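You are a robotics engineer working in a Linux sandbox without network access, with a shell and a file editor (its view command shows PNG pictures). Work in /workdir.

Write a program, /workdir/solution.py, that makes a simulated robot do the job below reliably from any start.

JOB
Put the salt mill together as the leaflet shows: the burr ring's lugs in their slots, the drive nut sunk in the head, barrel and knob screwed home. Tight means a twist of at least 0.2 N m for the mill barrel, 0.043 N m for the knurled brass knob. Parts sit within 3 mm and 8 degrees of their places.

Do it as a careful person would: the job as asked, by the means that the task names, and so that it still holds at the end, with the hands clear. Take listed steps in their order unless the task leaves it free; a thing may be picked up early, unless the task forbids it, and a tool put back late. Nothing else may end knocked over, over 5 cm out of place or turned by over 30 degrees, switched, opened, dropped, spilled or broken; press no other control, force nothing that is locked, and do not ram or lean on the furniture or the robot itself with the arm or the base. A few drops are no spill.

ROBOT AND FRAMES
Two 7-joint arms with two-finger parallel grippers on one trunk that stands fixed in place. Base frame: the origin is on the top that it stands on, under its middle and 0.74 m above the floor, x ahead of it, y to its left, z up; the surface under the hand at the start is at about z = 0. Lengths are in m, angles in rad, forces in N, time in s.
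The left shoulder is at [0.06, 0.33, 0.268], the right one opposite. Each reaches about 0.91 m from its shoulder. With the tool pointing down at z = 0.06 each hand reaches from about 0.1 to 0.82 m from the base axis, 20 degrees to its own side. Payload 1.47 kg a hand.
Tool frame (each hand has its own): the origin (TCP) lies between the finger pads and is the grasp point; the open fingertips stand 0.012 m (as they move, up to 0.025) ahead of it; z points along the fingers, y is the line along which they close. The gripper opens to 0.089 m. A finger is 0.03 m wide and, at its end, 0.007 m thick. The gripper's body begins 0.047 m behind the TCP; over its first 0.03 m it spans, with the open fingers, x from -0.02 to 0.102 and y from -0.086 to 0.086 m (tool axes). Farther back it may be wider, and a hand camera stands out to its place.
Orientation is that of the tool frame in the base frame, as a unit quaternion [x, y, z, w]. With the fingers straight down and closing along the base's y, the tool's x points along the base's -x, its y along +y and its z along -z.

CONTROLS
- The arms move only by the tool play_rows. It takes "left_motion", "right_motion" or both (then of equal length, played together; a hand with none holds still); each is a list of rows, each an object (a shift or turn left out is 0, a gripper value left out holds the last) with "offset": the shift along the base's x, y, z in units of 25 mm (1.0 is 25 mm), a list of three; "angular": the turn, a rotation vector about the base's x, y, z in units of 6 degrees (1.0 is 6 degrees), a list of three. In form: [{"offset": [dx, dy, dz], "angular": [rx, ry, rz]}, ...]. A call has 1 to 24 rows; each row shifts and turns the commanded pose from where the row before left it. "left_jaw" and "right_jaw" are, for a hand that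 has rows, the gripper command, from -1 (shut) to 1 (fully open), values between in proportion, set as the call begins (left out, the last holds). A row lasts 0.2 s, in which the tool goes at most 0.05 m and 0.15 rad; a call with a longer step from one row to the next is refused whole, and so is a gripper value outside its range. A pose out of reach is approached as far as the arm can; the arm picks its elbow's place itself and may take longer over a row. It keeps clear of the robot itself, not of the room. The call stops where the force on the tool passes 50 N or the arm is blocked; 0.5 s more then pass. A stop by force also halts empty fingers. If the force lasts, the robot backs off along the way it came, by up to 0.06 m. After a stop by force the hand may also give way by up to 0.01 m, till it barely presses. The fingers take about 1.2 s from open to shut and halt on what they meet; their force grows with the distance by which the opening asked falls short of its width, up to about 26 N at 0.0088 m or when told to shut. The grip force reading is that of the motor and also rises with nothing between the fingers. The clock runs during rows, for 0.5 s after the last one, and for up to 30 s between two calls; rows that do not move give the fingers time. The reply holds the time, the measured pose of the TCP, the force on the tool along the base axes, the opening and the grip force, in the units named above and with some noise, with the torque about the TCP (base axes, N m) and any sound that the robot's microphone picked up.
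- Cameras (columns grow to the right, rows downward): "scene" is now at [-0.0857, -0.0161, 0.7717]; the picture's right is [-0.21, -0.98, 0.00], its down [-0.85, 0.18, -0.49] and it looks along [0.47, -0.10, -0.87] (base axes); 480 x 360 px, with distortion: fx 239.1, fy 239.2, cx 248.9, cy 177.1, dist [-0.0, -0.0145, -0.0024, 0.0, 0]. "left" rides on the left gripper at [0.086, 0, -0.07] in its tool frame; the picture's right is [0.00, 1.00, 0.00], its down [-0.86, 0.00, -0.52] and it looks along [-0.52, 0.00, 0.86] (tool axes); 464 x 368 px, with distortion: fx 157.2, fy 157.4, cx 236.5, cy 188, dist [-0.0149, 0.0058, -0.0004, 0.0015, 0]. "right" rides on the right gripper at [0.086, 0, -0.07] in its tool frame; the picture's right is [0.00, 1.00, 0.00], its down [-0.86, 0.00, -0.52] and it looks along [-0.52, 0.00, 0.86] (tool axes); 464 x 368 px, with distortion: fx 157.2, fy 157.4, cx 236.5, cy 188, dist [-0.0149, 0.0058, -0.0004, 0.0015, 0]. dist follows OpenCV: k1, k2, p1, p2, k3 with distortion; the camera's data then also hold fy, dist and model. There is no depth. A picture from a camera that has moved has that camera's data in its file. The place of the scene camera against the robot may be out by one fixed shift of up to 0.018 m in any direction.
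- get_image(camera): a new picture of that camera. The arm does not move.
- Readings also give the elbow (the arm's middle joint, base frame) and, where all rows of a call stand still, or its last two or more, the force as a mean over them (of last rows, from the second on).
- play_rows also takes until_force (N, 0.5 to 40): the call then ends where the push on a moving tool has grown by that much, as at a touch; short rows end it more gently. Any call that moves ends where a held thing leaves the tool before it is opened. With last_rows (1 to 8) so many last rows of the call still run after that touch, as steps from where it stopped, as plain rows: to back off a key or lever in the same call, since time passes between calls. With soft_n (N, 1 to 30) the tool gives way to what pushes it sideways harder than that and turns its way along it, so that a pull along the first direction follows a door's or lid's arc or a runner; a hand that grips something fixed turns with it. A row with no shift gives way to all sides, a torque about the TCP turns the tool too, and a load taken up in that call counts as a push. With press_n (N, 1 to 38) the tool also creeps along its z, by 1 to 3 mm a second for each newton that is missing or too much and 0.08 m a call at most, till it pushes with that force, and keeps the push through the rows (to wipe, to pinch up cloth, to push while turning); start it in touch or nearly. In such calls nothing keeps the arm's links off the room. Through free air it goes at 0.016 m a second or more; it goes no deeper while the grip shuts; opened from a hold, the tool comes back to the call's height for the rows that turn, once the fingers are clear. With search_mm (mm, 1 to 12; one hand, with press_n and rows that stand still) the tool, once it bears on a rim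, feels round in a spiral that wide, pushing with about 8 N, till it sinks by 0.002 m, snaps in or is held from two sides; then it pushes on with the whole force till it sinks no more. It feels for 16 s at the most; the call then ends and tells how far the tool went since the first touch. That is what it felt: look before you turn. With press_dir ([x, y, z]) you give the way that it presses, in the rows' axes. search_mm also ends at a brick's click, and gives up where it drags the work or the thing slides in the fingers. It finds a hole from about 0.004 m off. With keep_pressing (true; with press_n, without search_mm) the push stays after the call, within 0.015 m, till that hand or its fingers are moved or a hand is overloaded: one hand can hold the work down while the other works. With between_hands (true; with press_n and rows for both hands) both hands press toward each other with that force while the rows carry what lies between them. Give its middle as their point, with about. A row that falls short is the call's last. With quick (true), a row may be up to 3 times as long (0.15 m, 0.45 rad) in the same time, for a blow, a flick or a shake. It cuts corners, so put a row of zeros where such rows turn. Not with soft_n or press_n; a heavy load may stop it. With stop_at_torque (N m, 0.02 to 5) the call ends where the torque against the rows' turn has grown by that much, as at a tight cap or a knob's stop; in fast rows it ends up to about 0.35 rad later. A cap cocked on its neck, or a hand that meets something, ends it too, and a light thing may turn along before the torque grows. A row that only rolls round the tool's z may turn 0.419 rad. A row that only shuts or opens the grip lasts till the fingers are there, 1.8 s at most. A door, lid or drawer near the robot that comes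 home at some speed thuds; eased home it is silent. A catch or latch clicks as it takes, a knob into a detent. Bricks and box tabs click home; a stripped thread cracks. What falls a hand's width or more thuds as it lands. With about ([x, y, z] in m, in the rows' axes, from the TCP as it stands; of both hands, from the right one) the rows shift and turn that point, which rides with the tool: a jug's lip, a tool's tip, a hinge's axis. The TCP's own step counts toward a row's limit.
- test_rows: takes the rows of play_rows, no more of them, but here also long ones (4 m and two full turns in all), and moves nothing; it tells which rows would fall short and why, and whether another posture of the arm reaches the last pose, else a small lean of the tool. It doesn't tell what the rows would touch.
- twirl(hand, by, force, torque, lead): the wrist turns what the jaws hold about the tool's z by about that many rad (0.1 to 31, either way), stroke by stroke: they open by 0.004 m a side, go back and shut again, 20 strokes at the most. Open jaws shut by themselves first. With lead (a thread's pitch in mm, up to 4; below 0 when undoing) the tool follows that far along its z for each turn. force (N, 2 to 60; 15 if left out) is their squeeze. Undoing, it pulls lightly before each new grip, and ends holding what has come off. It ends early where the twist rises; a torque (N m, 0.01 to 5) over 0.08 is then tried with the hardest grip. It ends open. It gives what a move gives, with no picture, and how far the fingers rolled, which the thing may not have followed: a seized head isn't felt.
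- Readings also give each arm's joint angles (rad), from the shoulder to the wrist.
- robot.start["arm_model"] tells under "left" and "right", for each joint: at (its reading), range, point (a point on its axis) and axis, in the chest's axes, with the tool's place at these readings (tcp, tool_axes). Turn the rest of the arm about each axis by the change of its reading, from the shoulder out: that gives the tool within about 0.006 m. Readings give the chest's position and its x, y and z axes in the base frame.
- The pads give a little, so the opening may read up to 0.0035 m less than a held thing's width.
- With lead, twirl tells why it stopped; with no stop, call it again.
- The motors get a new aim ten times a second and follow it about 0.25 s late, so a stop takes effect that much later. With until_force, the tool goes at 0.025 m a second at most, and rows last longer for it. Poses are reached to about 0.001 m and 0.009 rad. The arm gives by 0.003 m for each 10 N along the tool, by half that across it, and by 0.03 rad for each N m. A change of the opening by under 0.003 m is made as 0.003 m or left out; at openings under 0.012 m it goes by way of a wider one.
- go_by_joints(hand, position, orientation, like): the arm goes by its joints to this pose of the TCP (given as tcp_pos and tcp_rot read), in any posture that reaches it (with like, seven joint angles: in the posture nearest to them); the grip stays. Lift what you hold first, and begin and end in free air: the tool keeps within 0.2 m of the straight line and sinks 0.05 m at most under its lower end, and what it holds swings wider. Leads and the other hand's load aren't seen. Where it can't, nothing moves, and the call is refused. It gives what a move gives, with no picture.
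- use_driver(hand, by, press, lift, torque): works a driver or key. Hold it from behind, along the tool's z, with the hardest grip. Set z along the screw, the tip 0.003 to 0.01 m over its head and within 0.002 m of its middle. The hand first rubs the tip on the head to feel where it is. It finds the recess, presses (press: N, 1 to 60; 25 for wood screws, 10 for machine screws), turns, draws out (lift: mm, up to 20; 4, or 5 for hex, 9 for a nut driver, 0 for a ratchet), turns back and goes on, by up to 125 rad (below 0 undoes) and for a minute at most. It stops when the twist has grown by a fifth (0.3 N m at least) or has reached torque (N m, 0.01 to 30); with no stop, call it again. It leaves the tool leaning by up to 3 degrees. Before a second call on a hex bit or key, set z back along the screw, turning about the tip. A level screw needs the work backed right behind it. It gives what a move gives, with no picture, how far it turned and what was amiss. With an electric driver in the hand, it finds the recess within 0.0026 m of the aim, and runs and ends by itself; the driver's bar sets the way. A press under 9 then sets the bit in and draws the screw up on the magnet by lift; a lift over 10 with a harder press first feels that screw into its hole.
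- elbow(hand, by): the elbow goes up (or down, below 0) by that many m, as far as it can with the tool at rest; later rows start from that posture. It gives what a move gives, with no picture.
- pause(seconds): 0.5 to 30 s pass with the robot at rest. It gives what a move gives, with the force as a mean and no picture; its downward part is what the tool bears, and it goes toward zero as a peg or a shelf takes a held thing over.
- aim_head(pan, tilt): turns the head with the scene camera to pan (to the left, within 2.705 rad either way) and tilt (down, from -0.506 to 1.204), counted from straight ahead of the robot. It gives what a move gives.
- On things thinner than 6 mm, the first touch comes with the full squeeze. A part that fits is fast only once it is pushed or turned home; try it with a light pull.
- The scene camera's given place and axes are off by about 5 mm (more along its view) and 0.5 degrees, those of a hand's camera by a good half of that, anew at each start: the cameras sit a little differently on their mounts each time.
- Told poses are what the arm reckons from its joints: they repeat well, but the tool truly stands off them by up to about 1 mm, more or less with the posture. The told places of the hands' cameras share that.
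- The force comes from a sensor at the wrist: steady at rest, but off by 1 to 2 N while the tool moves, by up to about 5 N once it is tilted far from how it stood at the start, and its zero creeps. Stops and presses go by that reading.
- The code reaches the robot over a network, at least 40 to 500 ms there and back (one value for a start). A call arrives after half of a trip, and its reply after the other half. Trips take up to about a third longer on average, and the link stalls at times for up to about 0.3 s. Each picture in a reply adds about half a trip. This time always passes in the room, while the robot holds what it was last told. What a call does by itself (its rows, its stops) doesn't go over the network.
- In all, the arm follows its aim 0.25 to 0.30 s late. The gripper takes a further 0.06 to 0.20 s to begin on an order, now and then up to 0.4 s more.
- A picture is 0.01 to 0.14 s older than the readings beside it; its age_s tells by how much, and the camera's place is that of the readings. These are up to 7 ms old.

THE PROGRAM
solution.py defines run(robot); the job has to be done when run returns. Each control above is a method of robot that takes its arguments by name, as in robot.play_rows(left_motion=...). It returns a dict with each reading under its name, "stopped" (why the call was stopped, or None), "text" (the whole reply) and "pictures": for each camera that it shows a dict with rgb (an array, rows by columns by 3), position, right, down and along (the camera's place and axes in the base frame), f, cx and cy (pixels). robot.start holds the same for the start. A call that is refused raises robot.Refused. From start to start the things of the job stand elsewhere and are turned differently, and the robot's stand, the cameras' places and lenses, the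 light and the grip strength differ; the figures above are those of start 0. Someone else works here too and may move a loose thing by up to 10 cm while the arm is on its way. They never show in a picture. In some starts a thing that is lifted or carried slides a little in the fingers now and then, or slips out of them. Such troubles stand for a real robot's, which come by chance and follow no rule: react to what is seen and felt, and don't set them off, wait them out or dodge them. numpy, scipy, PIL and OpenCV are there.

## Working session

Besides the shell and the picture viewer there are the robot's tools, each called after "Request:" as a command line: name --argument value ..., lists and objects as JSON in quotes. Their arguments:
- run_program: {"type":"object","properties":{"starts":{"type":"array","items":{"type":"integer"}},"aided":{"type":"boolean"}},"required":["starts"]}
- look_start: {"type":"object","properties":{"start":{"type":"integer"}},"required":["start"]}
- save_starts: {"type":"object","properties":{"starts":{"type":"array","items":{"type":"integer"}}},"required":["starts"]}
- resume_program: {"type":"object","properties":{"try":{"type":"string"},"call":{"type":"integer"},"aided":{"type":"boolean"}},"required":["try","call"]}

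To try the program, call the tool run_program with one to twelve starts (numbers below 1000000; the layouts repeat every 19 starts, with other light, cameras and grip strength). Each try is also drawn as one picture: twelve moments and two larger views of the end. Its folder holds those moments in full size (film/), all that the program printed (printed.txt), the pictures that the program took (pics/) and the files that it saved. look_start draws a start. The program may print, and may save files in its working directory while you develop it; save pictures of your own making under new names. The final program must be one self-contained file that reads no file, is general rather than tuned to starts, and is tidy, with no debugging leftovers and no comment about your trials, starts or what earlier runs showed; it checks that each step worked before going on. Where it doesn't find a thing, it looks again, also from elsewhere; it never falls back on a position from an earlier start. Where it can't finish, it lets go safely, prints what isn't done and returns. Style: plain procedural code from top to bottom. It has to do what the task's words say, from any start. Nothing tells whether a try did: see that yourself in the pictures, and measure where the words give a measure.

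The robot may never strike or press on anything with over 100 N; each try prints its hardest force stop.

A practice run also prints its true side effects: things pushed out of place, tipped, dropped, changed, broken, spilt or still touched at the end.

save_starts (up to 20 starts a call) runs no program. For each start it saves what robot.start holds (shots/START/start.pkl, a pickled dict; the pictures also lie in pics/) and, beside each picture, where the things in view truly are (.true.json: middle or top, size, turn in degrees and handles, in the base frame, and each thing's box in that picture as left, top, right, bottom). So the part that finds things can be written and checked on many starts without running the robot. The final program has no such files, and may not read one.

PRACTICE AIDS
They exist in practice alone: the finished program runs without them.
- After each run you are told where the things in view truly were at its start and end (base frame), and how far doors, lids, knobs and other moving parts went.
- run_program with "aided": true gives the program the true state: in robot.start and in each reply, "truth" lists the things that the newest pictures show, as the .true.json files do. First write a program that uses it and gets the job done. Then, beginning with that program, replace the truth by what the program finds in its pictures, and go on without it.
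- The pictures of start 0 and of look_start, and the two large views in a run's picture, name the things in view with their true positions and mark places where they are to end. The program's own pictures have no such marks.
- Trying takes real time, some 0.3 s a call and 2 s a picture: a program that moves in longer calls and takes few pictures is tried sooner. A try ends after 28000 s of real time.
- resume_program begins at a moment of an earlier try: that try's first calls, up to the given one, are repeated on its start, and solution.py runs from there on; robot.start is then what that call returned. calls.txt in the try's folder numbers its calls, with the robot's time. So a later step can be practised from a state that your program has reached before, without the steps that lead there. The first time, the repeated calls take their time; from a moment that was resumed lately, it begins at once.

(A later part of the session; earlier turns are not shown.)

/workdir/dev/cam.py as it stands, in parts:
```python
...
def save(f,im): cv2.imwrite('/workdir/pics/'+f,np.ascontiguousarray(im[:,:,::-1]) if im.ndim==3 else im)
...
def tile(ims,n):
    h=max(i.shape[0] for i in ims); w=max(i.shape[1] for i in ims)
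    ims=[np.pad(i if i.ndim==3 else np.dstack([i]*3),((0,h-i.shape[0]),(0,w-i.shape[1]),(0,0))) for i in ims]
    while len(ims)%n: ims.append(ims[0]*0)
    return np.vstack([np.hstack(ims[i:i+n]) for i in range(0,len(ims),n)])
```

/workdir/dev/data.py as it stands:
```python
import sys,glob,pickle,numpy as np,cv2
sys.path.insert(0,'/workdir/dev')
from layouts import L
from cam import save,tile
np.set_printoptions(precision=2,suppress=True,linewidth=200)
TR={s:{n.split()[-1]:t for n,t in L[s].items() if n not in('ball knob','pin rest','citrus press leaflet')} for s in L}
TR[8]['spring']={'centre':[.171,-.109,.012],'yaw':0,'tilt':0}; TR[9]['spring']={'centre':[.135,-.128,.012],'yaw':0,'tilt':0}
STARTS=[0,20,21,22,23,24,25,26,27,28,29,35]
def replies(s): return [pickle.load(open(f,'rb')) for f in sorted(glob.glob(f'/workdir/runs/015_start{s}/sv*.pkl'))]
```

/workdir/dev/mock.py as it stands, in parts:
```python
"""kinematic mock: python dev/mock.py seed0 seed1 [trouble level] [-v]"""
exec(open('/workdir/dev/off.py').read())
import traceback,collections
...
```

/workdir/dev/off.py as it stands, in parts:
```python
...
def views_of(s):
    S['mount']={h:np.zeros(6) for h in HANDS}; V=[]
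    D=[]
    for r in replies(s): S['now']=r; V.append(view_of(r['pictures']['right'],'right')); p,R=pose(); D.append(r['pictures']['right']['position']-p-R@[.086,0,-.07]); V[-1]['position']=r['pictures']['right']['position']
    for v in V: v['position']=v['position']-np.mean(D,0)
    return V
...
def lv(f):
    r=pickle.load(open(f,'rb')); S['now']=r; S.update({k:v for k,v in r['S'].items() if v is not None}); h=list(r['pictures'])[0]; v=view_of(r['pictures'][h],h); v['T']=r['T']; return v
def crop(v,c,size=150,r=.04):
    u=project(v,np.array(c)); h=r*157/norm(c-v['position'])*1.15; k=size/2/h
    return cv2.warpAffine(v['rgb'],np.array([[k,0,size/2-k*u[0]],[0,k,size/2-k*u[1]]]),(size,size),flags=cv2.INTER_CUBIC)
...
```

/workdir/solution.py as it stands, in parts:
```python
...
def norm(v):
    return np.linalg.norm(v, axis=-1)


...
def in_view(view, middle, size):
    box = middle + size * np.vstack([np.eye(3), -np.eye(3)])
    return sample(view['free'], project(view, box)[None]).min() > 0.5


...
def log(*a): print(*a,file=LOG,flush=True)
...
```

Request:
run_program --starts '[38,39,41,42,43,44,46,47,49,52,53,54]' --aided true

```text
start 38: the program ran to its end; ended at 725 s after 554 calls; force stops 0; side effects: none; picture: runs/020_start38/film.png
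truly, at the start (base frame, m): mill foot middle [0.5, 0.178, 0.015], turned -23.0 degrees; mill spindle middle [0.396, -0.207, 0.027], turned -107.0 degrees; mill spring middle [0.41, -0.037, 0.012], turned -108.0 degrees; burr ring middle [0.464, 0.008, 0.014], turned 114.0 degrees; brass band middle [0.236, -0.08, 0.004], turned 24.0 degrees; guide bush middle [0.316, -0.023, 0.009], turned 103.0 degrees; mill head middle [0.319, 0.084, 0.019], turned -83.0 degrees; hexagon drive nut middle [0.42, 0.15, 0.007], turned 132.0 degrees; mill barrel middle [0.216, -0.285, 0.049], turned 62.0 degrees; knurled brass knob middle [0.304, -0.081, 0.01], turned 160.0 degrees; spindle rest middle [0.384, -0.246, 0.014], turned -107.0 degrees; salt mill leaflet middle [0.616, -0.119, 0.133], turned -87.0 degrees; hinge pin middle [0.345, 0.282, 0.02], turned -79.0 degrees; pin rest middle [0.345, 0.3, 0.01], turned -90.0 degrees; pin cap middle [0.345, 0.334, 0.02], turned 67.0 degrees; ball knob middle [0.25, 0.31, 0.015], turned -90.0 degrees
truly, at the end (base frame, m): mill foot middle [0.305, -0.17, 0.015], turned 10.0 degrees; mill spindle middle [0.304, -0.17, 0.086], turned 61.0 degrees; mill spring middle [0.348, -0.034, 0.006], turned 55.0 degrees; burr ring middle [0.464, 0.008, 0.014], turned 114.0 degrees; brass band middle [0.236, -0.08, 0.004], turned 24.0 degrees; guide bush middle [0.315, -0.022, 0.009], turned 103.0 degrees; mill head middle [0.319, 0.084, 0.019], turned -83.0 degrees; hexagon drive nut middle [0.42, 0.15, 0.007], turned 132.0 degrees; mill barrel middle [0.216, -0.285, 0.049], turned 62.0 degrees; knurled brass knob middle [0.304, -0.081, 0.01], turned 160.0 degrees; juice cup middle [0.26, 0.695, 0.031], turned -90.0 degrees; press lever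 middle [0.36, 0.585, 0.031], turned -90.0 degrees
truly, parts that move: light switch rocker turns from -7 (shut) to 7 (open) degrees: 7 at the start, 7 to 7 on the way, 7 at the end
spindle: the grip on the spindle failed
the spring is nowhere to be seen
Not done: spring, ring, barrel, screwing of the barrel, band, bush, he

start 39: the program ran to its end; ended at 926 s after 702 calls; force stops 0; side effects: none; picture: runs/020_start39/film.png
truly, at the start (base frame, m): mill foot middle [0.097, -0.15, 0.015], turned 34.0 degrees; mill spindle middle [0.441, -0.146, 0.027], turned -82.0 degrees; mill spring middle [0.296, -0.196, 0.012], turned 170.0 degrees; burr ring middle [0.337, 0.106, 0.014], turned -158.0 degrees; brass band middle [0.274, -0.022, 0.004], turned -151.0 degrees; guide bush middle [0.333, -0.11, 0.009], turned -79.0 degrees; mill head middle [0.227, -0.17, 0.019], turned -3.0 degrees; hexagon drive nut middle [0.459, 0.223, 0.007], turned 30.0 degrees; mill barrel middle [0.335, -0.32, 0.049], turned -14.0 degrees; knurled brass knob middle [0.353, -0.058, 0.01], turned -76.0 degrees; salt mill leaflet middle [0.61, -0.176, 0.133], turned -93.0 degrees; spindle rest middle [0.446, -0.187, 0.014], turned -82.0 degrees; light switch rocker middle [0.736, -0.4, 0.453], turned to 7.0 degrees (shut -7.0, open 7.0)
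truly, at the end (base frame, m): mill foot middle [0.43, 0.04, 0.015], turned 4.0 degrees; mill spindle middle [0.448, -0.171, 0.011], turned -172.0 degrees; mill spring middle [0.296, -0.196, 0.012], turned 170.0 degrees; burr ring middle [0.337, 0.106, 0.014], turned -158.0 degrees; brass band middle [0.274, -0.022, 0.004], turned -151.0 degrees; guide bush middle [0.333, -0.11, 0.009], turned -79.0 degrees; mill head middle [0.227, -0.17, 0.019], turned -3.0 degrees; hexagon drive nut middle [0.459, 0.223, 0.007], turned 30.0 degrees; mill barrel middle [0.335, -0.32, 0.049], turned -14.0 degrees; knurled brass knob middle [0.353, -0.058, 0.01], turned -76.0 degrees
truly, parts that move: light switch rocker turns from -7 (shut) to 7 (open) degrees: 7 at the start, 7 to 7 on the way, 7 at the end
solution.py:352: RuntimeWarning: invalid value encountered in divide
  along /= norm(along)[:, None]
spindle: the spindle is no longer where it was
spindle: the spindle is no longer where it was
spindle: the spindle is no longer where it was
spindle: the spindle is no longer where it was
spindle: the spindle is no longer where it was
spindle: the spindle is no longer where it was
spindle: the spindle is no longer where it was
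spindle: the spindle is no longer where it was
spindle: the spindle is no longer where it was
Not done: spindle, spring, ring, barrel, screwing of the barrel, band,

start 41: the program ran to its end; ended at 406 s after 289 calls; force stops 0; side effects: none; picture: runs/020_start41/film.png
truly, at the start (base frame, m): mill foot middle [0.383, -0.047, 0.015], turned -163.0 degrees; mill spindle middle [0.455, -0.166, 0.027], turned -90.0 degrees; mill spring middle [0.443, 0.025, 0.012], turned -153.0 degrees; burr ring middle [0.348, 0.166, 0.014], turned -20.0 degrees; brass band middle [0.209, -0.048, 0.004], turned 50.0 degrees; guide bush middle [0.206, -0.124, 0.009], turned -74.0 degrees; mill head middle [0.174, -0.252, 0.019], turned 31.0 degrees; hexagon drive nut middle [0.375, 0.055, 0.007], turned 23.0 degrees; mill barrel middle [0.359, -0.178, 0.049], turned 130.0 degrees; knurled brass knob middle [0.25, -0.221, 0.01], turned -101.0 degrees; spindle rest middle [0.455, -0.207, 0.014], turned -90.0 degrees; salt mill leaflet middle [0.61, -0.085, 0.133], turned -96.0 degrees; hinge pin middle [0.345, 0.282, 0.02], turned -79.0 degrees; pin rest middle [0.345, 0.3, 0.01], turned -90.0 degrees; pin cap middle [0.345, 0.334, 0.02], turned 67.0 degrees; ball knob middle [0.25, 0.31, 0.015], turned -90.0 degrees
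truly, at the end (base frame, m): mill foot middle [0.33, -0.04, 0.015], turned -148.0 degrees; mill spindle middle [0.341, 0.03, 0.021], turned 166.0 degrees; mill spring middle [0.443, 0.025, 0.012], turned -153.0 degrees; burr ring middle [0.348, 0.166, 0.014], turned -20.0 degrees; brass band middle [0.209, -0.048, 0.004], turned 50.0 degrees; guide bush middle [0.206, -0.124, 0.009], turned -74.0 degrees; mill head middle [0.174, -0.252, 0.019], turned 31.0 degrees; hexagon drive nut middle [0.375, 0.055, 0.007], turned 23.0 degrees; mill barrel middle [0.359, -0.178, 0.049], turned 130.0 degrees; knurled brass knob middle [0.25, -0.221, 0.01], turned -101.0 degrees; press lever middle [0.36, 0.585, 0.031], turned -90.0 degrees
the spindle is nowhere to be seen
Not done: spindle, spring, ring, barrel, screwing of the barrel, band,

start 42: the program ran to its end; ended at 1318 s after 1131 calls; force stops 0; side effects: none; picture: runs/020_start42/film.png
truly, at the start (base frame, m): mill foot middle [0.362, 0.189, 0.015], turned -166.0 degrees; mill spindle middle [0.434, -0.072, 0.027], turned -83.0 degrees; mill spring middle [0.285, -0.361, 0.012], turned -14.0 degrees; burr ring middle [0.183, -0.063, 0.014], turned -73.0 degrees; brass band middle [0.263, -0.027, 0.004], turned -38.0 degrees; guide bush middle [0.242, -0.118, 0.009], turned 165.0 degrees; mill head middle [0.397, 0.085, 0.019], turned -68.0 degrees; hexagon drive nut middle [0.211, 0.068, 0.007], turned -88.0 degrees; mill barrel middle [0.456, -0.34, 0.049], turned 88.0 degrees; knurled brass knob middle [0.31, -0.194, 0.01], turned -150.0 degrees; hinge pin middle [0.345, 0.282, 0.02], turned -79.0 degrees; pin rest middle [0.345, 0.3, 0.01], turned -90.0 degrees; reamer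 cone middle [0.45, 0.335, 0.018], turned -90.0 degrees; pin cap middle [0.345, 0.334, 0.02], turned 67.0 degrees; ball knob middle [0.25, 0.31, 0.015], turned -90.0 degrees; spindle rest middle [0.439, -0.113, 0.014], turned -83.0 degrees
truly, at the end (base frame, m): mill foot middle [0.35, -0.099, 0.015], turned -126.0 degrees; mill spindle middle [0.298, -0.054, 0.025], turned 52.0 degrees; burr ring middle [0.256, 0.149, 0.017], turned 102.0 degrees; brass band middle [0.263, -0.027, 0.004], turned -38.0 degrees; guide bush middle [0.242, -0.118, 0.009], turned 165.0 degrees; mill head middle [0.408, 0.114, 0.019], turned -59.0 degrees; hexagon drive nut middle [0.211, 0.068, 0.007], turned -88.0 degrees; mill barrel middle [0.456, -0.34, 0.049], turned 88.0 degrees; knurled brass knob middle [0.31, -0.194, 0.01], turned -150.0 degrees; press lever middle [0.36, 0.585, 0.031], turned -90.0 degrees
foot: stopped (right hand): the held thing left the tool; the commande
ring: the ring is no longer where it was
ring: the ring is no longer where it was
ring: the ring is no longer where it was
ring: the ring sticks 22 mm above its seat
ring: the ring is no longer where it was
ring: a pose is out of reach
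ring: the ring is no longer where it was
ring: a pose is out of reach
ring: a pose is out of reach
Not done: ring, barrel, screwing of the barrel, band, bush, head, nut,

start 43: the program ran to its end; ended at 5882 s after 2871 calls; force stops 0; side effects: none; picture: runs/020_start43/film.png
truly, at the start (base frame, m): mill foot middle [0.341, -0.196, 0.015], turned -176.0 degrees; mill spindle middle [0.44, -0.178, 0.027], turned -87.0 degrees; mill spring middle [0.294, -0.121, 0.012], turned -102.0 degrees; burr ring middle [0.267, -0.261, 0.014], turned -29.0 degrees; brass band middle [0.412, 0.1, 0.004], turned -107.0 degrees; guide bush middle [0.232, -0.157, 0.009], turned -146.0 degrees; mill head middle [0.306, 0.081, 0.019], turned -163.0 degrees; hexagon drive nut middle [0.299, -0.068, 0.007], turned 42.0 degrees; mill barrel middle [0.541, -0.342, 0.049], turned -33.0 degrees; knurled brass knob middle [0.428, 0.002, 0.01], turned -167.0 degrees; salt mill leaflet middle [0.615, -0.066, 0.133], turned -85.0 degrees; spindle rest middle [0.442, -0.219, 0.014], turned -87.0 degrees; hinge pin middle [0.345, 0.282, 0.02], turned -79.0 degrees; light switch rocker middle [0.736, -0.4, 0.453], turned to 7.0 degrees (shut -7.0, open 7.0); pin rest middle [0.345, 0.3, 0.01], turned -90.0 degrees; reamer cone middle [0.45, 0.335, 0.018], turned -90.0 degrees
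truly, at the end (base frame, m): mill foot middle [0.2, -0.041, 0.015], turned -155.0 degrees; mill spindle middle [0.278, -0.274, 0.006], turned 26.0 degrees; mill spring middle [0.266, -0.231, 0.008], turned 15.0 degrees; burr ring middle [0.2, -0.041, 0.028], turned 25.0 degrees; brass band middle [0.199, -0.041, 0.107], turned -90.0 degrees; guide bush middle [0.2, -0.041, 0.116], turned -130.0 degrees; mill head middle [0.199, -0.041, 0.13], turned 161.0 degrees; hexagon drive nut middle [0.199, -0.041, 0.149], turned -143.0 degrees; mill barrel middle [0.2, -0.041, 0.067], turned 9.0 degrees; knurled brass knob middle [0.196, -0.036, 0.166], turned -71.0 degrees
truly, parts that move: light switch rocker turns from -7 (shut) to 7 (open) degrees: 7 at the start, 7 to 7 on the way, 7 at the end
foot: the foot is no longer where it was
solution.py:352: RuntimeWarning: invalid value encountered in divide
  along /= norm(along)[:, None]
ring: the ring sticks 49 mm above its seat
ring: stopped in row 2 (right hand): the held thing left the tool; the
screwing of the knob: the knob does not get tight
screwing of the knob: the knob does not get tight
screwing of the knob: the knob does not get tight
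screwing of the knob: the knob does not get tight
screwing of the knob: the knob does not get tight
screwing of the knob: the knob does not get tight
screwing of the knob: the knob does not get tight
screwing of the knob: the knob does not get tight
screwing of the knob: the knob does not get tight
screwing of the knob: the knob does not get tight
Not done: screwing of the knob

start 44: the program ran to its end; ended at 2490 s after 1796 calls; force stops 0; side effects: none; picture: runs/020_start44/film.png
truly, at the start (base frame, m): mill foot middle [0.232, 0.019, 0.015], turned -101.0 degrees; mill spindle middle [0.482, -0.205, 0.027], turned -95.0 degrees; mill spring middle [0.145, -0.257, 0.012], turned -67.0 degrees; burr ring middle [0.386, 0.098, 0.014], turned 176.0 degrees; brass band middle [0.459, 0.152, 0.004], turned 134.0 degrees; guide bush middle [0.32, 0.088, 0.009], turned -5.0 degrees; mill head middle [0.344, 0.014, 0.019], turned -163.0 degrees; hexagon drive nut middle [0.264, -0.172, 0.007], turned 111.0 degrees; mill barrel middle [0.327, -0.114, 0.049], turned 180.0 degrees; knurled brass knob middle [0.518, -0.377, 0.01], turned 175.0 degrees; spindle rest middle [0.478, -0.246, 0.014], turned -95.0 degrees; hinge pin middle [0.345, 0.282, 0.02], turned -79.0 degrees; pin rest middle [0.345, 0.3, 0.01], turned -90.0 degrees; reamer cone middle [0.45, 0.335, 0.018], turned -90.0 degrees; pin cap middle [0.345, 0.334, 0.02], turned 67.0 degrees; salt mill leaflet middle [0.627, -0.1, 0.133], turned -90.0 degrees
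truly, at the end (base frame, m): mill foot middle [0.189, -0.042, 0.015], turned -99.0 degrees; mill spindle middle [0.158, 0.014, 0.022], turned -69.0 degrees; mill spring middle [0.145, -0.257, 0.012], turned -67.0 degrees; burr ring middle [0.386, 0.098, 0.014], turned 176.0 degrees; brass band middle [0.459, 0.152, 0.004], turned 134.0 degrees; guide bush middle [0.32, 0.088, 0.009], turned -5.0 degrees; mill head middle [0.344, 0.014, 0.019], turned -163.0 degrees; hexagon drive nut middle [0.264, -0.172, 0.007], turned 111.0 degrees; mill barrel middle [0.327, -0.114, 0.049], turned 180.0 degrees; knurled brass knob middle [0.518, -0.377, 0.01], turned 175.0 degrees; press lever middle [0.36, 0.585, 0.031], turned -90.0 degrees
foot: stopped in row 12 (right hand): the held thing left the tool; th
spindle: the spindle is no longer where it was
solution.py:352: RuntimeWarning: invalid value encountered in divide
  along /= norm(along)[:, None]
spindle: the spindle is no longer where it was
spindle: the spindle is no longer where it was
spindle: the spindle is no longer where it was
spindle: the spindle is no longer where it was
spindle: the spindle is no longer where it was
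spindle: the spindle is no longer where it was
spindle: the spindle is no longer where it was
spindle: the spindle is no longer where it was
Not done: spindle, spring, ring, barrel, screwing of the barrel, band,

start 46: the program ran to its end; ended at 1778 s after 1209 calls; force stops 0; side effects: sm barrel on the floor; picture: runs/020_start46/film.png
truly, at the start (base frame, m): mill foot middle [0.135, -0.049, 0.015], turned 82.0 degrees; mill spindle middle [0.352, -0.178, 0.027], turned -75.0 degrees; burr ring middle [0.232, -0.039, 0.014], turned -12.0 degrees; brass band middle [0.233, -0.149, 0.004], turned -78.0 degrees; guide bush middle [0.143, -0.164, 0.009], turned 176.0 degrees; mill head middle [0.33, 0.056, 0.019], turned 118.0 degrees; hexagon drive nut middle [0.214, 0.174, 0.007], turned 116.0 degrees; mill barrel middle [0.247, -0.248, 0.049], turned 33.0 degrees; knurled brass knob middle [0.263, -0.339, 0.01], turned 162.0 degrees; salt mill leaflet middle [0.567, -0.141, 0.133], turned -85.0 degrees; spindle rest middle [0.363, -0.218, 0.014], turned -75.0 degrees; hinge pin middle [0.295, 0.282, 0.02], turned -79.0 degrees; reamer cone middle [0.4, 0.335, 0.018], turned -90.0 degrees; pin rest middle [0.295, 0.3, 0.01], turned -90.0 degrees
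truly, at the end (base frame, m): mill foot middle [0.389, -0.04, 0.015], turned 37.0 degrees; mill spindle middle [0.39, -0.039, 0.086], turned -105.0 degrees; burr ring middle [0.39, -0.04, 0.028], turned 36.0 degrees; brass band middle [0.233, -0.149, 0.004], turned -78.0 degrees; guide bush middle [0.143, -0.164, 0.009], turned 176.0 degrees; mill head middle [0.33, 0.056, 0.019], turned 118.0 degrees; hexagon drive nut middle [0.214, 0.174, 0.007], turned 116.0 degrees; mill barrel middle [0.245, -0.982, -0.712], turned -6.0 degrees; knurled brass knob middle [0.263, -0.339, 0.01], turned 161.0 degrees
solution.py:352: RuntimeWarning: invalid value encountered in divide
  along /= norm(along)[:, None]
spindle: the spindle is no longer where it was
spindle: the spindle is no longer where it was
spindle: the spindle is no longer where it was
spindle: the spindle is no longer where it was
spindle: the fingers met something on their way to the spindle
spindle: the fingers met something on their way to the spindle
spindle: the fingers met something on their way to the spindle
spindle: the spindle is no longer where it was
the barrel is nowhere to be seen
Not done: barrel, screwing of the barrel, band, bush, head, nut, knob,

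start 47: the program ran to its end; ended at 2048 s after 1404 calls; force stops 0; side effects: none; picture: runs/020_start47/film.png
truly, at the start (base frame, m): mill foot middle [0.442, 0.061, 0.015], turned 60.0 degrees; mill spindle middle [0.435, -0.169, 0.027], turned -99.0 degrees; burr ring middle [0.333, -0.043, 0.014], turned 4.0 degrees; brass band middle [0.368, 0.175, 0.004], turned -129.0 degrees; guide bush middle [0.272, 0.068, 0.009], turned -42.0 degrees; mill head middle [0.294, -0.133, 0.019], turned 54.0 degrees; hexagon drive nut middle [0.338, 0.019, 0.007], turned 25.0 degrees; mill barrel middle [0.348, -0.245, 0.049], turned 178.0 degrees; knurled brass knob middle [0.249, -0.213, 0.01], turned -4.0 degrees; hinge pin middle [0.345, 0.282, 0.02], turned -79.0 degrees; spindle rest middle [0.428, -0.21, 0.014], turned -99.0 degrees; reamer cone middle [0.45, 0.335, 0.018], turned -90.0 degrees; pin rest middle [0.345, 0.3, 0.01], turned -90.0 degrees; pin cap middle [0.345, 0.334, 0.02], turned 67.0 degrees; salt mill leaflet middle [0.598, -0.092, 0.133], turned -89.0 degrees; ball knob middle [0.25, 0.31, 0.015], turned -90.0 degrees
truly, at the end (base frame, m): mill foot middle [0.22, -0.03, 0.015], turned -30.0 degrees; mill spindle middle [0.202, -0.079, 0.07], turned 74.0 degrees; mill spring middle [0.135, -0.128, 0.012], turned 157.0 degrees; burr ring middle [0.333, -0.043, 0.014], turned 4.0 degrees; brass band middle [0.368, 0.175, 0.004], turned -129.0 degrees; guide bush middle [0.272, 0.068, 0.009], turned -42.0 degrees; mill head middle [0.294, -0.133, 0.019], turned 54.0 degrees; hexagon drive nut middle [0.338, 0.019, 0.007], turned 25.0 degrees; mill barrel middle [0.348, -0.245, 0.049], turned 178.0 degrees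; knurled brass knob middle [0.249, -0.213, 0.01], turned -4.0 degrees; press lever middle [0.36, 0.585, 0.031], turned -90.0 degrees
spindle: the spindle is no longer where it was
spindle: the spindle is no longer where it was
spindle: the spindle is no longer where it was
spindle: the spindle is no longer where it was
spindle: the spindle is no longer where it was
spindle: the spindle is no longer where it was
spindle: the spindle is no longer where it was
spindle: the spindle is no longer where it was
spindle: the spindle is no longer where it was
Not done: spindle, spring, ring, barrel, screwing of the barrel, band,

start 49: the program ran to its end; ended at 319 s after 231 calls; force stops 0; side effects: none; picture: runs/020_start49/film.png
truly, at the start (base frame, m): mill foot middle [0.373, 0.015, 0.015], turned -95.0 degrees; mill spindle middle [0.459, -0.163, 0.027], turned -86.0 degrees; mill spring middle [0.482, -0.043, 0.012], turned 102.0 degrees; burr ring middle [0.293, -0.177, 0.014], turned -32.0 degrees; brass band middle [0.441, 0.113, 0.004], turned -98.0 degrees; guide bush middle [0.379, -0.146, 0.009], turned -116.0 degrees; mill head middle [0.413, -0.382, 0.019], turned -125.0 degrees; hexagon drive nut middle [0.296, 0.078, 0.007], turned -44.0 degrees; mill barrel middle [0.256, -0.058, 0.049], turned -179.0 degrees; knurled brass knob middle [0.334, -0.092, 0.01], turned -54.0 degrees; spindle rest middle [0.462, -0.204, 0.014], turned -86.0 degrees; hinge pin middle [0.345, 0.282, 0.02], turned -79.0 degrees; pin rest middle [0.345, 0.3, 0.01], turned -90.0 degrees; reamer cone middle [0.45, 0.335, 0.018], turned -90.0 degrees; salt mill leaflet middle [0.627, -0.101, 0.133], turned -88.0 degrees; pin cap middle [0.345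, 0.334, 0.02], turned 67.0 degrees
truly, at the end (base frame, m): mill foot middle [0.373, 0.015, 0.015], turned -95.0 degrees; mill spindle middle [0.434, 0.037, 0.022], turned -155.0 degrees; mill spring middle [0.482, -0.043, 0.012], turned 102.0 degrees; burr ring middle [0.293, -0.177, 0.014], turned -32.0 degrees; brass band middle [0.441, 0.113, 0.004], turned -98.0 degrees; guide bush middle [0.379, -0.146, 0.009], turned -116.0 degrees; mill head middle [0.413, -0.382, 0.019], turned -125.0 degrees; hexagon drive nut middle [0.296, 0.078, 0.007], turned -44.0 degrees; mill barrel middle [0.256, -0.058, 0.049], turned -179.0 degrees; knurled brass knob middle [0.334, -0.092, 0.01], turned -54.0 degrees
truly, parts that move: light switch rocker turns from -7 (shut) to 7 (open) degrees: 7 at the start, 7 to 7 on the way, 7 at the end
the spindle is nowhere to be seen
Not done: spindle, spring, ring, barrel, screwing of the barrel, band,

start 52: the program ran to its end; ended at 1496 s after 1107 calls; force stops 0; side effects: none; picture: runs/020_start52/film.png
truly, at the start (base frame, m): mill foot middle [0.212, -0.254, 0.015], turned 173.0 degrees; mill spindle middle [0.333, -0.287, 0.027], turned -96.0 degrees; mill spring middle [0.441, -0.315, 0.012], turned -29.0 degrees; burr ring middle [0.401, -0.167, 0.014], turned 49.0 degrees; brass band middle [0.368, -0.051, 0.004], turned -37.0 degrees; guide bush middle [0.478, 0.129, 0.009], turned -173.0 degrees; mill head middle [0.143, 0.004, 0.019], turned 161.0 degrees; hexagon drive nut middle [0.377, 0.041, 0.007], turned 35.0 degrees; mill barrel middle [0.229, -0.054, 0.049], turned -175.0 degrees; knurled brass knob middle [0.328, -0.173, 0.01], turned 0.0 degrees; salt mill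 leaflet middle [0.617, -0.182, 0.133], turned -86.0 degrees; spindle rest middle [0.329, -0.328, 0.014], turned -96.0 degrees; hinge pin middle [0.345, 0.232, 0.02], turned -79.0 degrees; pin rest middle [0.345, 0.25, 0.01], turned -90.0 degrees
truly, at the end (base frame, m): mill foot middle [0.39, 0.121, 0.015], turned 158.0 degrees; mill spindle middle [0.322, 0.037, 0.006], turned 61.0 degrees; mill spring middle [0.441, -0.315, 0.012], turned -29.0 degrees; burr ring middle [0.401, -0.167, 0.014], turned 49.0 degrees; brass band middle [0.368, -0.051, 0.004], turned -37.0 degrees; guide bush middle [0.478, 0.129, 0.009], turned -173.0 degrees; mill head middle [0.201, 0.008, 0.019], turned 163.0 degrees; hexagon drive nut middle [0.377, 0.041, 0.007], turned 35.0 degrees; mill barrel middle [0.229, -0.054, 0.049], turned -175.0 degrees; knurled brass knob middle [0.328, -0.173, 0.01], turned 0.0 degrees
spindle: the spindle is no longer where it was
spindle: the spindle is no longer where it was
solution.py:352: RuntimeWarning: invalid value encountered in divide
  along /= norm(along)[:, None]
spindle: the spindle is no longer where it was
spindle: the spindle is no longer where it was
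spindle: the spindle is no longer where it was
spindle: the spindle is no longer where it was
spindle: the spindle is no longer where it was
spindle: the spindle is no longer where it was
spindle: the spindle is no longer where it was
Not done: spindle, spring, ring, barrel, screwing of the barrel, band,

start 53: the program ran to its end; ended at 1372 s after 1232 calls; force stops 0; side effects: sm barrel is still touched; picture: runs/020_start53/film.png
truly, at the start (base frame, m): mill foot middle [0.271, -0.12, 0.015], turned -84.0 degrees; mill spindle middle [0.427, -0.122, 0.027], turned -78.0 degrees; mill spring middle [0.427, -0.354, 0.012], turned -82.0 degrees; burr ring middle [0.364, -0.322, 0.014], turned 158.0 degrees; brass band middle [0.307, -0.214, 0.004], turned -101.0 degrees; guide bush middle [0.41, 0.015, 0.009], turned 149.0 degrees; mill head middle [0.286, 0.076, 0.019], turned 180.0 degrees; hexagon drive nut middle [0.431, 0.146, 0.007], turned 116.0 degrees; mill barrel middle [0.183, -0.154, 0.049], turned -65.0 degrees; knurled brass knob middle [0.339, -0.051, 0.01], turned 118.0 degrees; salt mill leaflet middle [0.596, -0.077, 0.133], turned -88.0 degrees; light switch rocker middle [0.736, -0.4, 0.453], turned to 7.0 degrees (shut -7.0, open 7.0); spindle rest middle [0.435, -0.162, 0.014], turned -78.0 degrees
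truly, at the end (base frame, m): mill foot middle [0.23, -0.03, 0.015], turned -24.0 degrees; mill spindle middle [0.23, -0.03, 0.086], turned 150.0 degrees; mill spring middle [0.231, -0.03, 0.04], turned -73.0 degrees; burr ring middle [0.231, -0.03, 0.028], turned -25.0 degrees; brass band middle [0.307, -0.214, 0.004], turned -101.0 degrees; guide bush middle [0.41, 0.015, 0.009], turned 149.0 degrees; mill head middle [0.286, 0.076, 0.019], turned 180.0 degrees; hexagon drive nut middle [0.431, 0.146, 0.007], turned 116.0 degrees; mill barrel middle [0.049, -0.076, 0.028], turned -19.0 degrees; knurled brass knob middle [0.339, -0.051, 0.01], turned 118.0 degrees
truly, parts that move: light switch rocker turns from -7 (shut) to 7 (open) degrees: 7 at the start, 7 to 7 on the way, 7 at the end
solution.py:352: RuntimeWarning: invalid value encountered in divide
  along /= norm(along)[:, None]
barrel: the hands cannot get at the barrel
barrel: the hands cannot get at the barrel
barrel: the hands cannot get at the barrel
barrel: the hands cannot get at the barrel
barrel: the hands cannot get at the barrel
barrel: the hands cannot get at the barrel
barrel: the hands cannot get at the barrel
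barrel: the hands cannot get at the barrel
barrel: the hands cannot get at the barrel
Not done: barrel, screwing of the barrel, band, bush, head, nut, knob,

start 54: the program ran to its end; ended at 488 s after 337 calls; force stops 0; side effects: none; picture: runs/020_start54/film.png
truly, at the start (base frame, m): mill foot middle [0.163, -0.543, 0.015], turned -33.0 degrees; mill spindle middle [0.436, -0.364, 0.027], turned -85.0 degrees; mill spring middle [0.395, -0.227, 0.012], turned -13.0 degrees; burr ring middle [0.181, -0.279, 0.014], turned -49.0 degrees; brass band middle [0.366, -0.095, 0.004], turned -86.0 degrees; guide bush middle [0.196, -0.202, 0.009], turned -123.0 degrees; mill head middle [0.268, -0.477, 0.019], turned 106.0 degrees; hexagon drive nut middle [0.342, -0.299, 0.007], turned -14.0 degrees; mill barrel middle [0.332, -0.587, 0.049], turned -43.0 degrees; knurled brass knob middle [0.293, -0.277, 0.01], turned 167.0 degrees; hinge pin middle [0.345, 0.082, 0.02], turned -79.0 degrees; reamer cone middle [0.45, 0.135, 0.018], turned -90.0 degrees; pin rest middle [0.345, 0.1, 0.01], turned -90.0 degrees; pin cap middle [0.345, 0.134, 0.02], turned 67.0 degrees; ball knob middle [0.25, 0.11, 0.015], turned -90.0 degrees; green press stand middle [0.416, 0.26, 0.08], turned -90.0 degrees
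truly, at the end (base frame, m): mill foot middle [0.269, -0.029, 0.015], turned 102.0 degrees; mill spindle middle [0.307, 0.027, 0.03], turned -138.0 degrees; mill spring middle [0.395, -0.227, 0.012], turned -13.0 degrees; burr ring middle [0.181, -0.279, 0.014], turned -49.0 degrees; brass band middle [0.366, -0.095, 0.004], turned -86.0 degrees; guide bush middle [0.196, -0.202, 0.009], turned -123.0 degrees; mill head middle [0.268, -0.477, 0.019], turned 106.0 degrees; hexagon drive nut middle [0.342, -0.299, 0.007], turned -14.0 degrees; mill barrel middle [0.332, -0.587, 0.049], turned -43.0 degrees; knurled brass knob middle [0.293, -0.277, 0.01], turned 167.0 degrees
truly, parts that move: light switch rocker turns from -7 (shut) to 7 (open) degrees: 7 at the start, 7 to 7 on the way, 7 at the end
solution.py:352: RuntimeWarning: invalid value encountered in divide
  along /= norm(along)[:, None]
the spindle is nowhere to be seen
Not done: spindle, spring, ring, barrel, screwing of the barrel, band,
```

```bash
cd /workdir; for d in runs/020_*; do echo "== ${d#*start} $(grep '^DROP' $d/log.txt | cut -c6- | tr '\n' ',')"; awk '/DROP spindle/{f=1} /SEATED spindle/{if(f)print; exit} f' $d/log.txt | grep -E "^(PRE spindle|ONMILL|SEATED)" | cut -c1-120 | awk '{k=$0; sub(/.*true/,"",k); sub(/oblique.*/,"",k); if(!(k in s)) print; s[k]=1}' | head -4; done
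```

```text
== 38 spindle swing,spring swing,
ONMILL spindle [ 0.3  -0.17  0.03] 0.22434893264863756
PRE spindle [ 302.82 -166.4   110.7 ] lean 0 yaw 0 true (247,-204 y-143 t104 z-8) oblique [ 0.82  1.41 -0.63] 0.31
PRE spindle [149.8  -40.41   6.76] lean 93 yaw -120 true (151,-39 y-135 t93 z-8) oblique [-0.43  0.61 -0.14] 0.67
SEATED spindle [ 1.73 -1.    0.31] 0.49 (304,-170 y61 t0 z4)
== 39 spindle lift,
PRE spindle [ 448.54 -168.94   23.96] lean 93 yaw 130 true (448,-171 y-172 t89 z0) oblique [-6.83  1.46 -5.35] 0.43
== 41 spindle swing,
ONMILL spindle [ 0.33 -0.04  0.  ] 0.19318869757137908
== 42 foot swing,ring swing,
== 43 spindle lift,ring swing,nut swing,
PRE spindle [ 440.3  -183.98   27.  ] lean 90 yaw 93 true (441,-184 y108 t90 z17) oblique [-0.56  0.26 -0.44] 0.65
SEATED spindle [ 0.43 -0.25  2.  ] 0.56 (200,-40 y-120 t0 z4)
== 44 spindle swing,
ONMILL spindle [ 0.19 -0.04  0.03] 0.25899900293258804
PRE spindle [188.   -44.12 110.4 ] lean 0 yaw 0 true (158,14 y-69 t104 z-8) oblique [-3.09 -6.17  2.39] 0.20
ONMILL spindle [ 0.19 -0.04  0.03] 0.2642512535334397
ONMILL spindle [ 0.19 -0.04  0.03] 0.2586892080323512
== 46 spindle lift,barrel lift,
PRE spindle [ 334.11 -224.71   23.96] lean 93 yaw 53 true (339,-219 y17 t90 z0) oblique [-9.03  0.85 -7.04] 0.59
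PRE spindle [ 343.06 -221.8    16.8 ] lean 90 yaw 48 true (343,-222 y15 t90 z0) oblique [-2.07  0.06 -1.61] 0.63
PRE spindle [ 347.2  -225.44   13.76] lean 93 yaw 45 true (348,-225 y15 t90 z0) oblique [-2.17  0.93 -1.7 ] 0.65
PRE spindle [ 345.97 -234.     23.96] lean 93 yaw 41 true (352,-230 y14 t90 z0) oblique [-9.16  0.21 -7.14] 0.59
== 47 spindle over,
ONMILL spindle [ 0.22 -0.03  0.01] 0.2661601811575827
PRE spindle [218.3 -32.1  91.8] lean 0 yaw 0 true (203,-79 y76 t44 z4) oblique [-3.67  8.77  2.86] 0.28
ONMILL spindle [ 0.22 -0.03  0.01] 0.26367128252268635
PRE spindle [218.6 -32.1  92.8] lean 0 yaw 0 true (202,-79 y74 t44 z4) oblique [-3.36  7.42  2.63] 0.27
== 49 spindle swing,
ONMILL spindle [0.37 0.02 0.03] 0.17601904639772994
== 52 spindle over,
ONMILL spindle [0.39 0.12 0.02] 0.232321585062823
PRE spindle [389.66 118.9  100.8 ] lean 0 yaw 0 true (327,154 y-22 t100 z-8) oblique [-0.66  9.71  0.54] 0.18
ONMILL spindle [0.39 0.12 0.02] 0.23782291951110318
ONMILL spindle [0.39 0.12 0.02] 0.23408029928486435
== 53 spindle lift,spring lift,ring swing,barrel lift,
PRE spindle [ 426.28 -122.35   27.  ] lean 90 yaw 102 true (426,-122 y12 t90 z17) oblique [-0.28  0.23 -0.22] 0.62
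SEATED spindle [-0.13  0.07  0.3 ] 0.47 (230,-31 y150 t0 z4)
== 54 spindle over,
ONMILL spindle [ 0.27 -0.03  0.03] 0.1960617393362098
```

```bash
cd /workdir; for d in runs/020_*; do echo -n "${d#*start}: $(( ($(stat -c %Y $(ls $d/*.pkl | tail -1)) - $(stat -c %Y $(ls $d/*.pkl | head -1)))/60 ))min $(ls $d/*.pkl | wc -l)pics; "; done; df -h /workdir | tail -1; cat > /tmp/a.py <<'E'
exec(open('/workdir/dev/off.py').read())
ims=[]
for s in (38,39,41,44,46,47,49,52,54):
    d='/workdir/runs/020_start%d'%s; n=0
    for l in open(d+'/log.txt'):
        if l.startswith('DROP spindle'): break
        if l.split()[0].isdigit(): n=int(l.split()[0])
    fs=[f for f in sorted(glob.glob(d+'/*.pkl')) if int(f.split('/')[-1][:4])>n][:20]
    V=[lv(f) for f in fs]; c=np.array(V[8]['T']['spindle']['centre'])
    v=min([v for v in V if in_view(v,c,.04)],key=lambda v:norm(v['position']-c)); im=crop(v,c,260,.1).copy(); cv2.putText(im,str(s),(0,15),0,.5,(255,255,255)); ims.append(im)
save('v.png',tile(ims,5))
E
python /tmp/a.py
```

```text
38: 18min 87pics; 39: 23min 93pics; 41: 10min 54pics; 42: 30min 141pics; 43: 348min 192pics; 44: 55min 291pics; 46: 40min 171pics; 47: 49min 238pics; 49: 8min 47pics; 52: 37min 151pics; 53: 33min 168pics; 54: 11min 59pics; /dev/vda        252G  4.7G   77G   6% /
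```

View /workdir/pics/v.png

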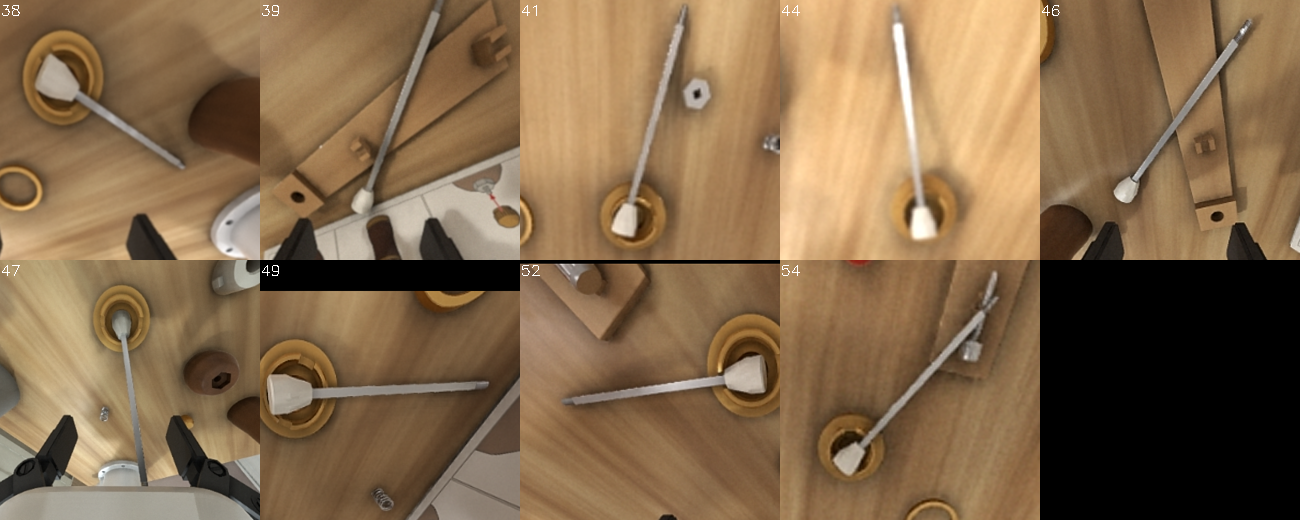

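```bash
cd /workdir; for s in 42 43; do echo == $s; awk '/DROP ring/{f=1} /SEATED ring/{if(f)print; exit} f' runs/020_start$s/log.txt | grep -E "^(PRE|OVER|TROUBLE|SEATED)|out of reach" | cut -c1-170; done; echo == 38;  awk '/DROP spring/{f=1} f' runs/020_start38/log.txt | grep -E "cand spring|ONMILL" | cut -c1-100
```

```text
== 42
TROUBLE ['spring'] test
PRE ring [ 488.34 -163.4    14.  ] lean 0 yaw 89 true (485,-163 y-102 t160 z-1) oblique [-7.9   4.77  6.19] 0.24
TROUBLE ['spring'] the ring is no longer where it was
PRE ring [ 487.78 -164.3    14.  ] lean 0 yaw 87 true (485,-163 y-102 t160 z-1) oblique [-8.83  4.45  6.9 ] 0.22
TROUBLE ['spring'] the ring is no longer where it was
PRE ring [ 487.78 -164.3    14.  ] lean 0 yaw 87 true (485,-163 y-102 t160 z-1) oblique [-8.62  4.62  6.74] 0.22
TROUBLE ['spring'] the ring is no longer where it was
PRE ring [ 487.74 -164.3    14.  ] lean 0 yaw 109 true (485,-163 y-102 t160 z-1) oblique [-0.08  1.72  0.06] 0.24
OVER ring [350.2  -99.62 182.  ] [0.39 1.45 6.7 ] 0.39 true (351,-99 y-160 t168 z180) mill True [ 0.06  0.29 -0.05] 0.51
TROUBLE ['spring'] the ring sticks 22 mm above its seat
PRE ring [270.72 148.98  14.  ] lean 180 yaw 0 true (271,150 y61 t180 z0) oblique [-0.08  0.66 -0.11] 0.66
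PRE ring [256.38 140.98  16.3 ] lean 90 yaw -169 true (257,142 y12 t90 z0) oblique [-7.42  1.28  5.77] 0.30
TROUBLE ['spring'] the ring is no longer where it was
  919 t1118 r look_down/approach/travel [235.1 136.4 199.7] y11 t38 F -0.6 0.1 -1.4 Mz 0.04 w62.4 q3 -0.2 q7 -1.3   right hand out of reach, approached as far as the arm 
TROUBLE ['spring'] a pose is out of reach
PRE ring [256.46 141.58  16.3 ] lean 90 yaw 11 true (257,142 y12 t90 z0) oblique [-0.14  0.98 -0.14] 0.66
PRE ring [273.4 151.7  14. ] lean 180 yaw 0 true (274,152 y-151 t180 z0) oblique [-0.31  0.44 -0.39] 0.69
PRE ring [255.32 148.    16.3 ] lean 90 yaw -169 true (256,149 y102 t90 z-8) oblique [-2.75  0.66  2.15] 0.46
TROUBLE ['spring'] the ring is no longer where it was
  1109 t1307 r look_down/approach/travel [234.  143.8 189. ] y11 t38 F -0.5 0.0 -1.0 Mz 0.04 w62.4 q3 -0.2 q7 -1.3   right hand out of reach, approached as far as the arm
TROUBLE ['spring'] a pose is out of reach
  1116 t1310 r look_down/approach/travel [233.8 144.  190.3] y11 t38 F -0.6 0.1 -1.2 Mz 0.04 w76.4 q3 -0.2 q7 -1.3   right hand out of reach, approached as far as the arm
TROUBLE ['spring'] a pose is out of reach
== 43
TROUBLE ['spring'] test
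PRE ring [199.77 -40.42  37.  ] lean 0 yaw 64 true (200,-40 y65 t0 z22) oblique [ 2.51  0.69 -1.98] 0.41
OVER ring [200.27 -40.78 182.61] [ 0.53 -2.   -8.3 ] 0.26 true (200,-41 y3 t0 z131) mill True [-0.76 -0.26  0.6 ] 0.59
TROUBLE ['spring'] the ring sticks 49 mm above its seat
PRE ring [ 298.56 -194.98   16.3 ] lean 90 yaw 156 true (298,-195 y67 t90 z0) oblique [-0.39  0.24 -0.39] 0.69
PRE ring [ 329.02 -200.3    16.3 ] lean 90 yaw 94 true (329,-200 y5 t90 z0) oblique [-0.2   0.28 -0.25] 0.63
TROUBLE ['spring'] stopped in row 2 (right hand): the held thing left the tool; the commanded pose is now the measured one
PRE ring [ 329.32 -238.3    16.3 ] lean 90 yaw -116 true (329,-239 y153 t90 z-8) oblique [0.27 0.23 0.35] 0.59
PRE ring [ 331.4  -209.02   14.  ] lean 0 yaw 163 true (332,-209 y163 t0 z0) oblique [ 0.18  0.66 -0.14] 0.55
OVER ring [200.84 -42.35 181.3 ] [-0.11 -0.11 -2.3 ] 0.43 true (201,-43 y46 t1 z178) mill True [-0.78 -0.    0.61] 0.53
SEATED ring [0.3 0.3 0.3] 0.47 (201,-42 y46 t0 z14)
== 38
  cand spring [347. -36.] lean 90 sc 0.44 su 0.19 q 0.12 (348,-34 y55 t90 z-2)
ONMILL spring [ 0.3  -0.17  0.03] 0.19520260501763062
  cand spring [346.7 -35.7] lean 90 sc 0.31 su 0.21 q 0.10 (348,-34 y55 t90 z-2)
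```

```bash
cd /workdir; awk '/DROP ring/{f=1} /PRE ring/{if(f)g=1} g{print; n++} n>9{exit}' runs/020_start43/log.txt | cut -c1-150; echo; awk '/sticks 22/{g=1} g{print; n++} n>7{exit}' runs/020_start42/log.txt | cut -c1-170; grep -B6 -A8 -m1 "right hand out of reach" runs/020_start42/log.txt | cut -c1-260
```

```text
PRE ring [199.77 -40.42  37.  ] lean 0 yaw 64 true (200,-40 y65 t0 z22) oblique [ 2.51  0.69 -1.98] 0.41
  427 t584 r take/take/lower_round [202.  -31.8  66.9] y-101 t38 F 1.0 0.3 0.6 Mz -0.07 w47.6 q3 0.0 q7 -0.1  
  428 t585 r take/shut_on/set_jaws [201.9 -32.1  66.6] y-101 t38 F 0.8 0.0 1.3 Mz -0.08 w33.6 q3 0.0 q7 -0.1  
  429 t587 r take/take/move_by [201.8 -31.9 106.9] y-101 t38 F 1.0 -0.3 0.2 Mz -0.1 w27.2 q3 0.0 q7 -0.1 up49.3 off(24 -2 31 15)
  431 t589 r thread_on/approach/travel [201.4 -32.  259.7] y-101 t38 F 1.2 -0.1 -0.7 Mz -0.11 w5.2 q3 0.1 q7 -0.2 up202.1 off(32 0 40 -0)
  432 t590 r travel/swing/swing [208.4 -38.4 259.7] y-165 t38 F 1.3 0.7 0.6 Mz 0.05 w5.2 q3 -0.1 q7 0.5 up202.1 off(31 0 40 -0)
  434 t592 r thread_on/approach/travel [208.8 -38.5 226. ] y-165 t38 F 1.7 0.8 0.7 Mz 0.05 w5.2 q3 -0.1 q7 0.5 up168.4 off(32 1 40 -0)
OVER ring [200.27 -40.78 182.61] [ 0.53 -2.   -8.3 ] 0.26 true (200,-41 y3 t0 z131) mill True [-0.76 -0.26  0.6 ] 0.59
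  438 t599 r thread_on/feel_down/move_by [208.5 -38.1 177.6] y-165 t38 F 1.3 1.0 0.7 Mz 0.07 w5.2 q3 -0.1 q7 0.5 up120.0 off(31 1 40 -0)
  439 t604 r thread_on/feel_down/move_by [208.2 -38.1 129.6] y-165 t38 F 1.8 0.9 0.6 Mz 0.06 w5.2 q3 -0.1 q7 0.4 up72.0 off(31 1 40 -0)

TROUBLE ['spring'] the ring sticks 22 mm above its seat
  787 t978 r put_down/approach/travel [345.4 -99.8 259.8] y-15 t38 F -0.4 0.3 -1.4 Mz 0.03 w33.1 q3 0.1 q7 -1.5 up200.6 off(-3 1 -2 168)
  788 t982 r travel/swing/swing [277.  153.7 259.9] y-150 t38 F 0.6 -0.8 0.6 Mz -0.13 w33.1 q3 0.0 q7 0.6 up200.7 off(-3 1 -2 168)
  790 t984 r put_down/approach/travel [277.3 154.3  84.5] y-150 t38 F 0.8 -0.3 0.9 Mz -0.1 w33.1 q3 0.0 q7 0.4 up25.3 off(-3 0 -2 168)
  792 t988 r free_hands/put_down [277.4 154.   45. ] y-150 t38 F 0.8 -0.6 0.9 Mz -0.09 w32.8 q3 0.0 q7 0.4 up-14.2 off(-3 1 -2 170) TOUCH
  793 t989 r put_down/let_go/set_jaws [277.3 154.1  45. ] y-150 t38 F 0.7 -0.6 1.3 Mz -0.1 w47.2 q3 0.0 q7 0.4  
  794 t991 r put_down/let_go/move_by [276.6 153.9  85.1] y-150 t38 F 0.4 -0.6 0.8 Mz -0.09 w46.8 q3 0.0 q7 0.4  
  796 t992 r look_down/approach/travel [277.3 154.2 200.2] y-150 t38 F 0.8 -0.7 0.8 Mz -0.11 w47.2 q3 0.0 q7 0.5  
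  908 t1110 r take/take/set_jaws [262.1 148.   92.8] y23 t-0 F -0.2 -0.3 -0.3 Mz 0.0 w48.4 q3 0.1 q7 -2.3  
  911 t1112 r take/approach/travel [235.1 136.6  69.6] y11 t38 F -0.3 0.2 -1.1 Mz 0.03 w48.0 q3 -0.3 q7 -1.0  
PRE ring [256.38 140.98  16.3 ] lean 90 yaw -169 true (257,142 y12 t90 z0) oblique [-7.42  1.28  5.77] 0.30
TROUBLE ['spring'] the ring is no longer where it was
  915 t1114 r free_hands/set_jaws [235.1 136.8  69.6] y11 t38 F -0.4 0.3 -1.1 Mz 0.02 w62.0 q3 -0.3 q7 -1.0  
  917 t1116 r free_hands/rise [235.  136.7 129.2] y11 t38 F -0.4 -0.1 -1.7 Mz 0.05 w62.4 q3 -0.2 q7 -1.2  
  919 t1118 r look_down/approach/travel [235.1 136.4 199.7] y11 t38 F -0.6 0.1 -1.4 Mz 0.04 w62.4 q3 -0.2 q7 -1.3   right hand out of reach, approached as far as the arm can: row 3 (row 3: the arm would meet the other arm; short by 0.031 m and 0.0 rad)
TROUBLE ['spring'] a pose is out of reach
  920 t1118 r free_hands/set_jaws [235.1 136.4 199.6] y11 t38 F -0.6 0.2 -1.2 Mz 0.03 w76.0 q3 -0.2 q7 -1.3  
  921 test right hand would fall short: row 1 (row 1: the arm would meet the other arm; short by 0.06 m and 0.0 rad; no clear posture reaches the last pose from here; it does with the tool turned by [0.105, 0.20
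  922 test right hand would fall short: row 1 (row 1: the arm would meet the other arm; short by 0.045 m and 0.0 rad; no clear posture reaches the last pose from here; it does with the tool turned by [0.105, 0.2
  923 test right hand would fall short: row 1 (row 1: the arm would meet the other arm; short by 0.03 m and 0.0 rad; no clear posture reaches the last pose from here; it does with the tool turned by [0.105, 0.20
  924 test right hand would fall short: row 1 (row 1: the arm would meet the other arm; short by 0.014 m and 0.0 rad; no clear posture reaches the last pose from here; it does with the tool turned by [0.105, 0.2
  926 t1120 r look_down/approach/travel [235.1 136.4 199.6] y11 t38 F -0.4 0.1 -1.3 Mz 0.04 w76.0 q3 -0.2 q7 -1.3  
  927 t1123 r travel/swing/swing [ 283.2 -153.1  200.3] y-142 t-0 F -0.1 -0.3 -0.3 Mz 0.0 w76.4 q3 -0.0 q7 0.0  
```

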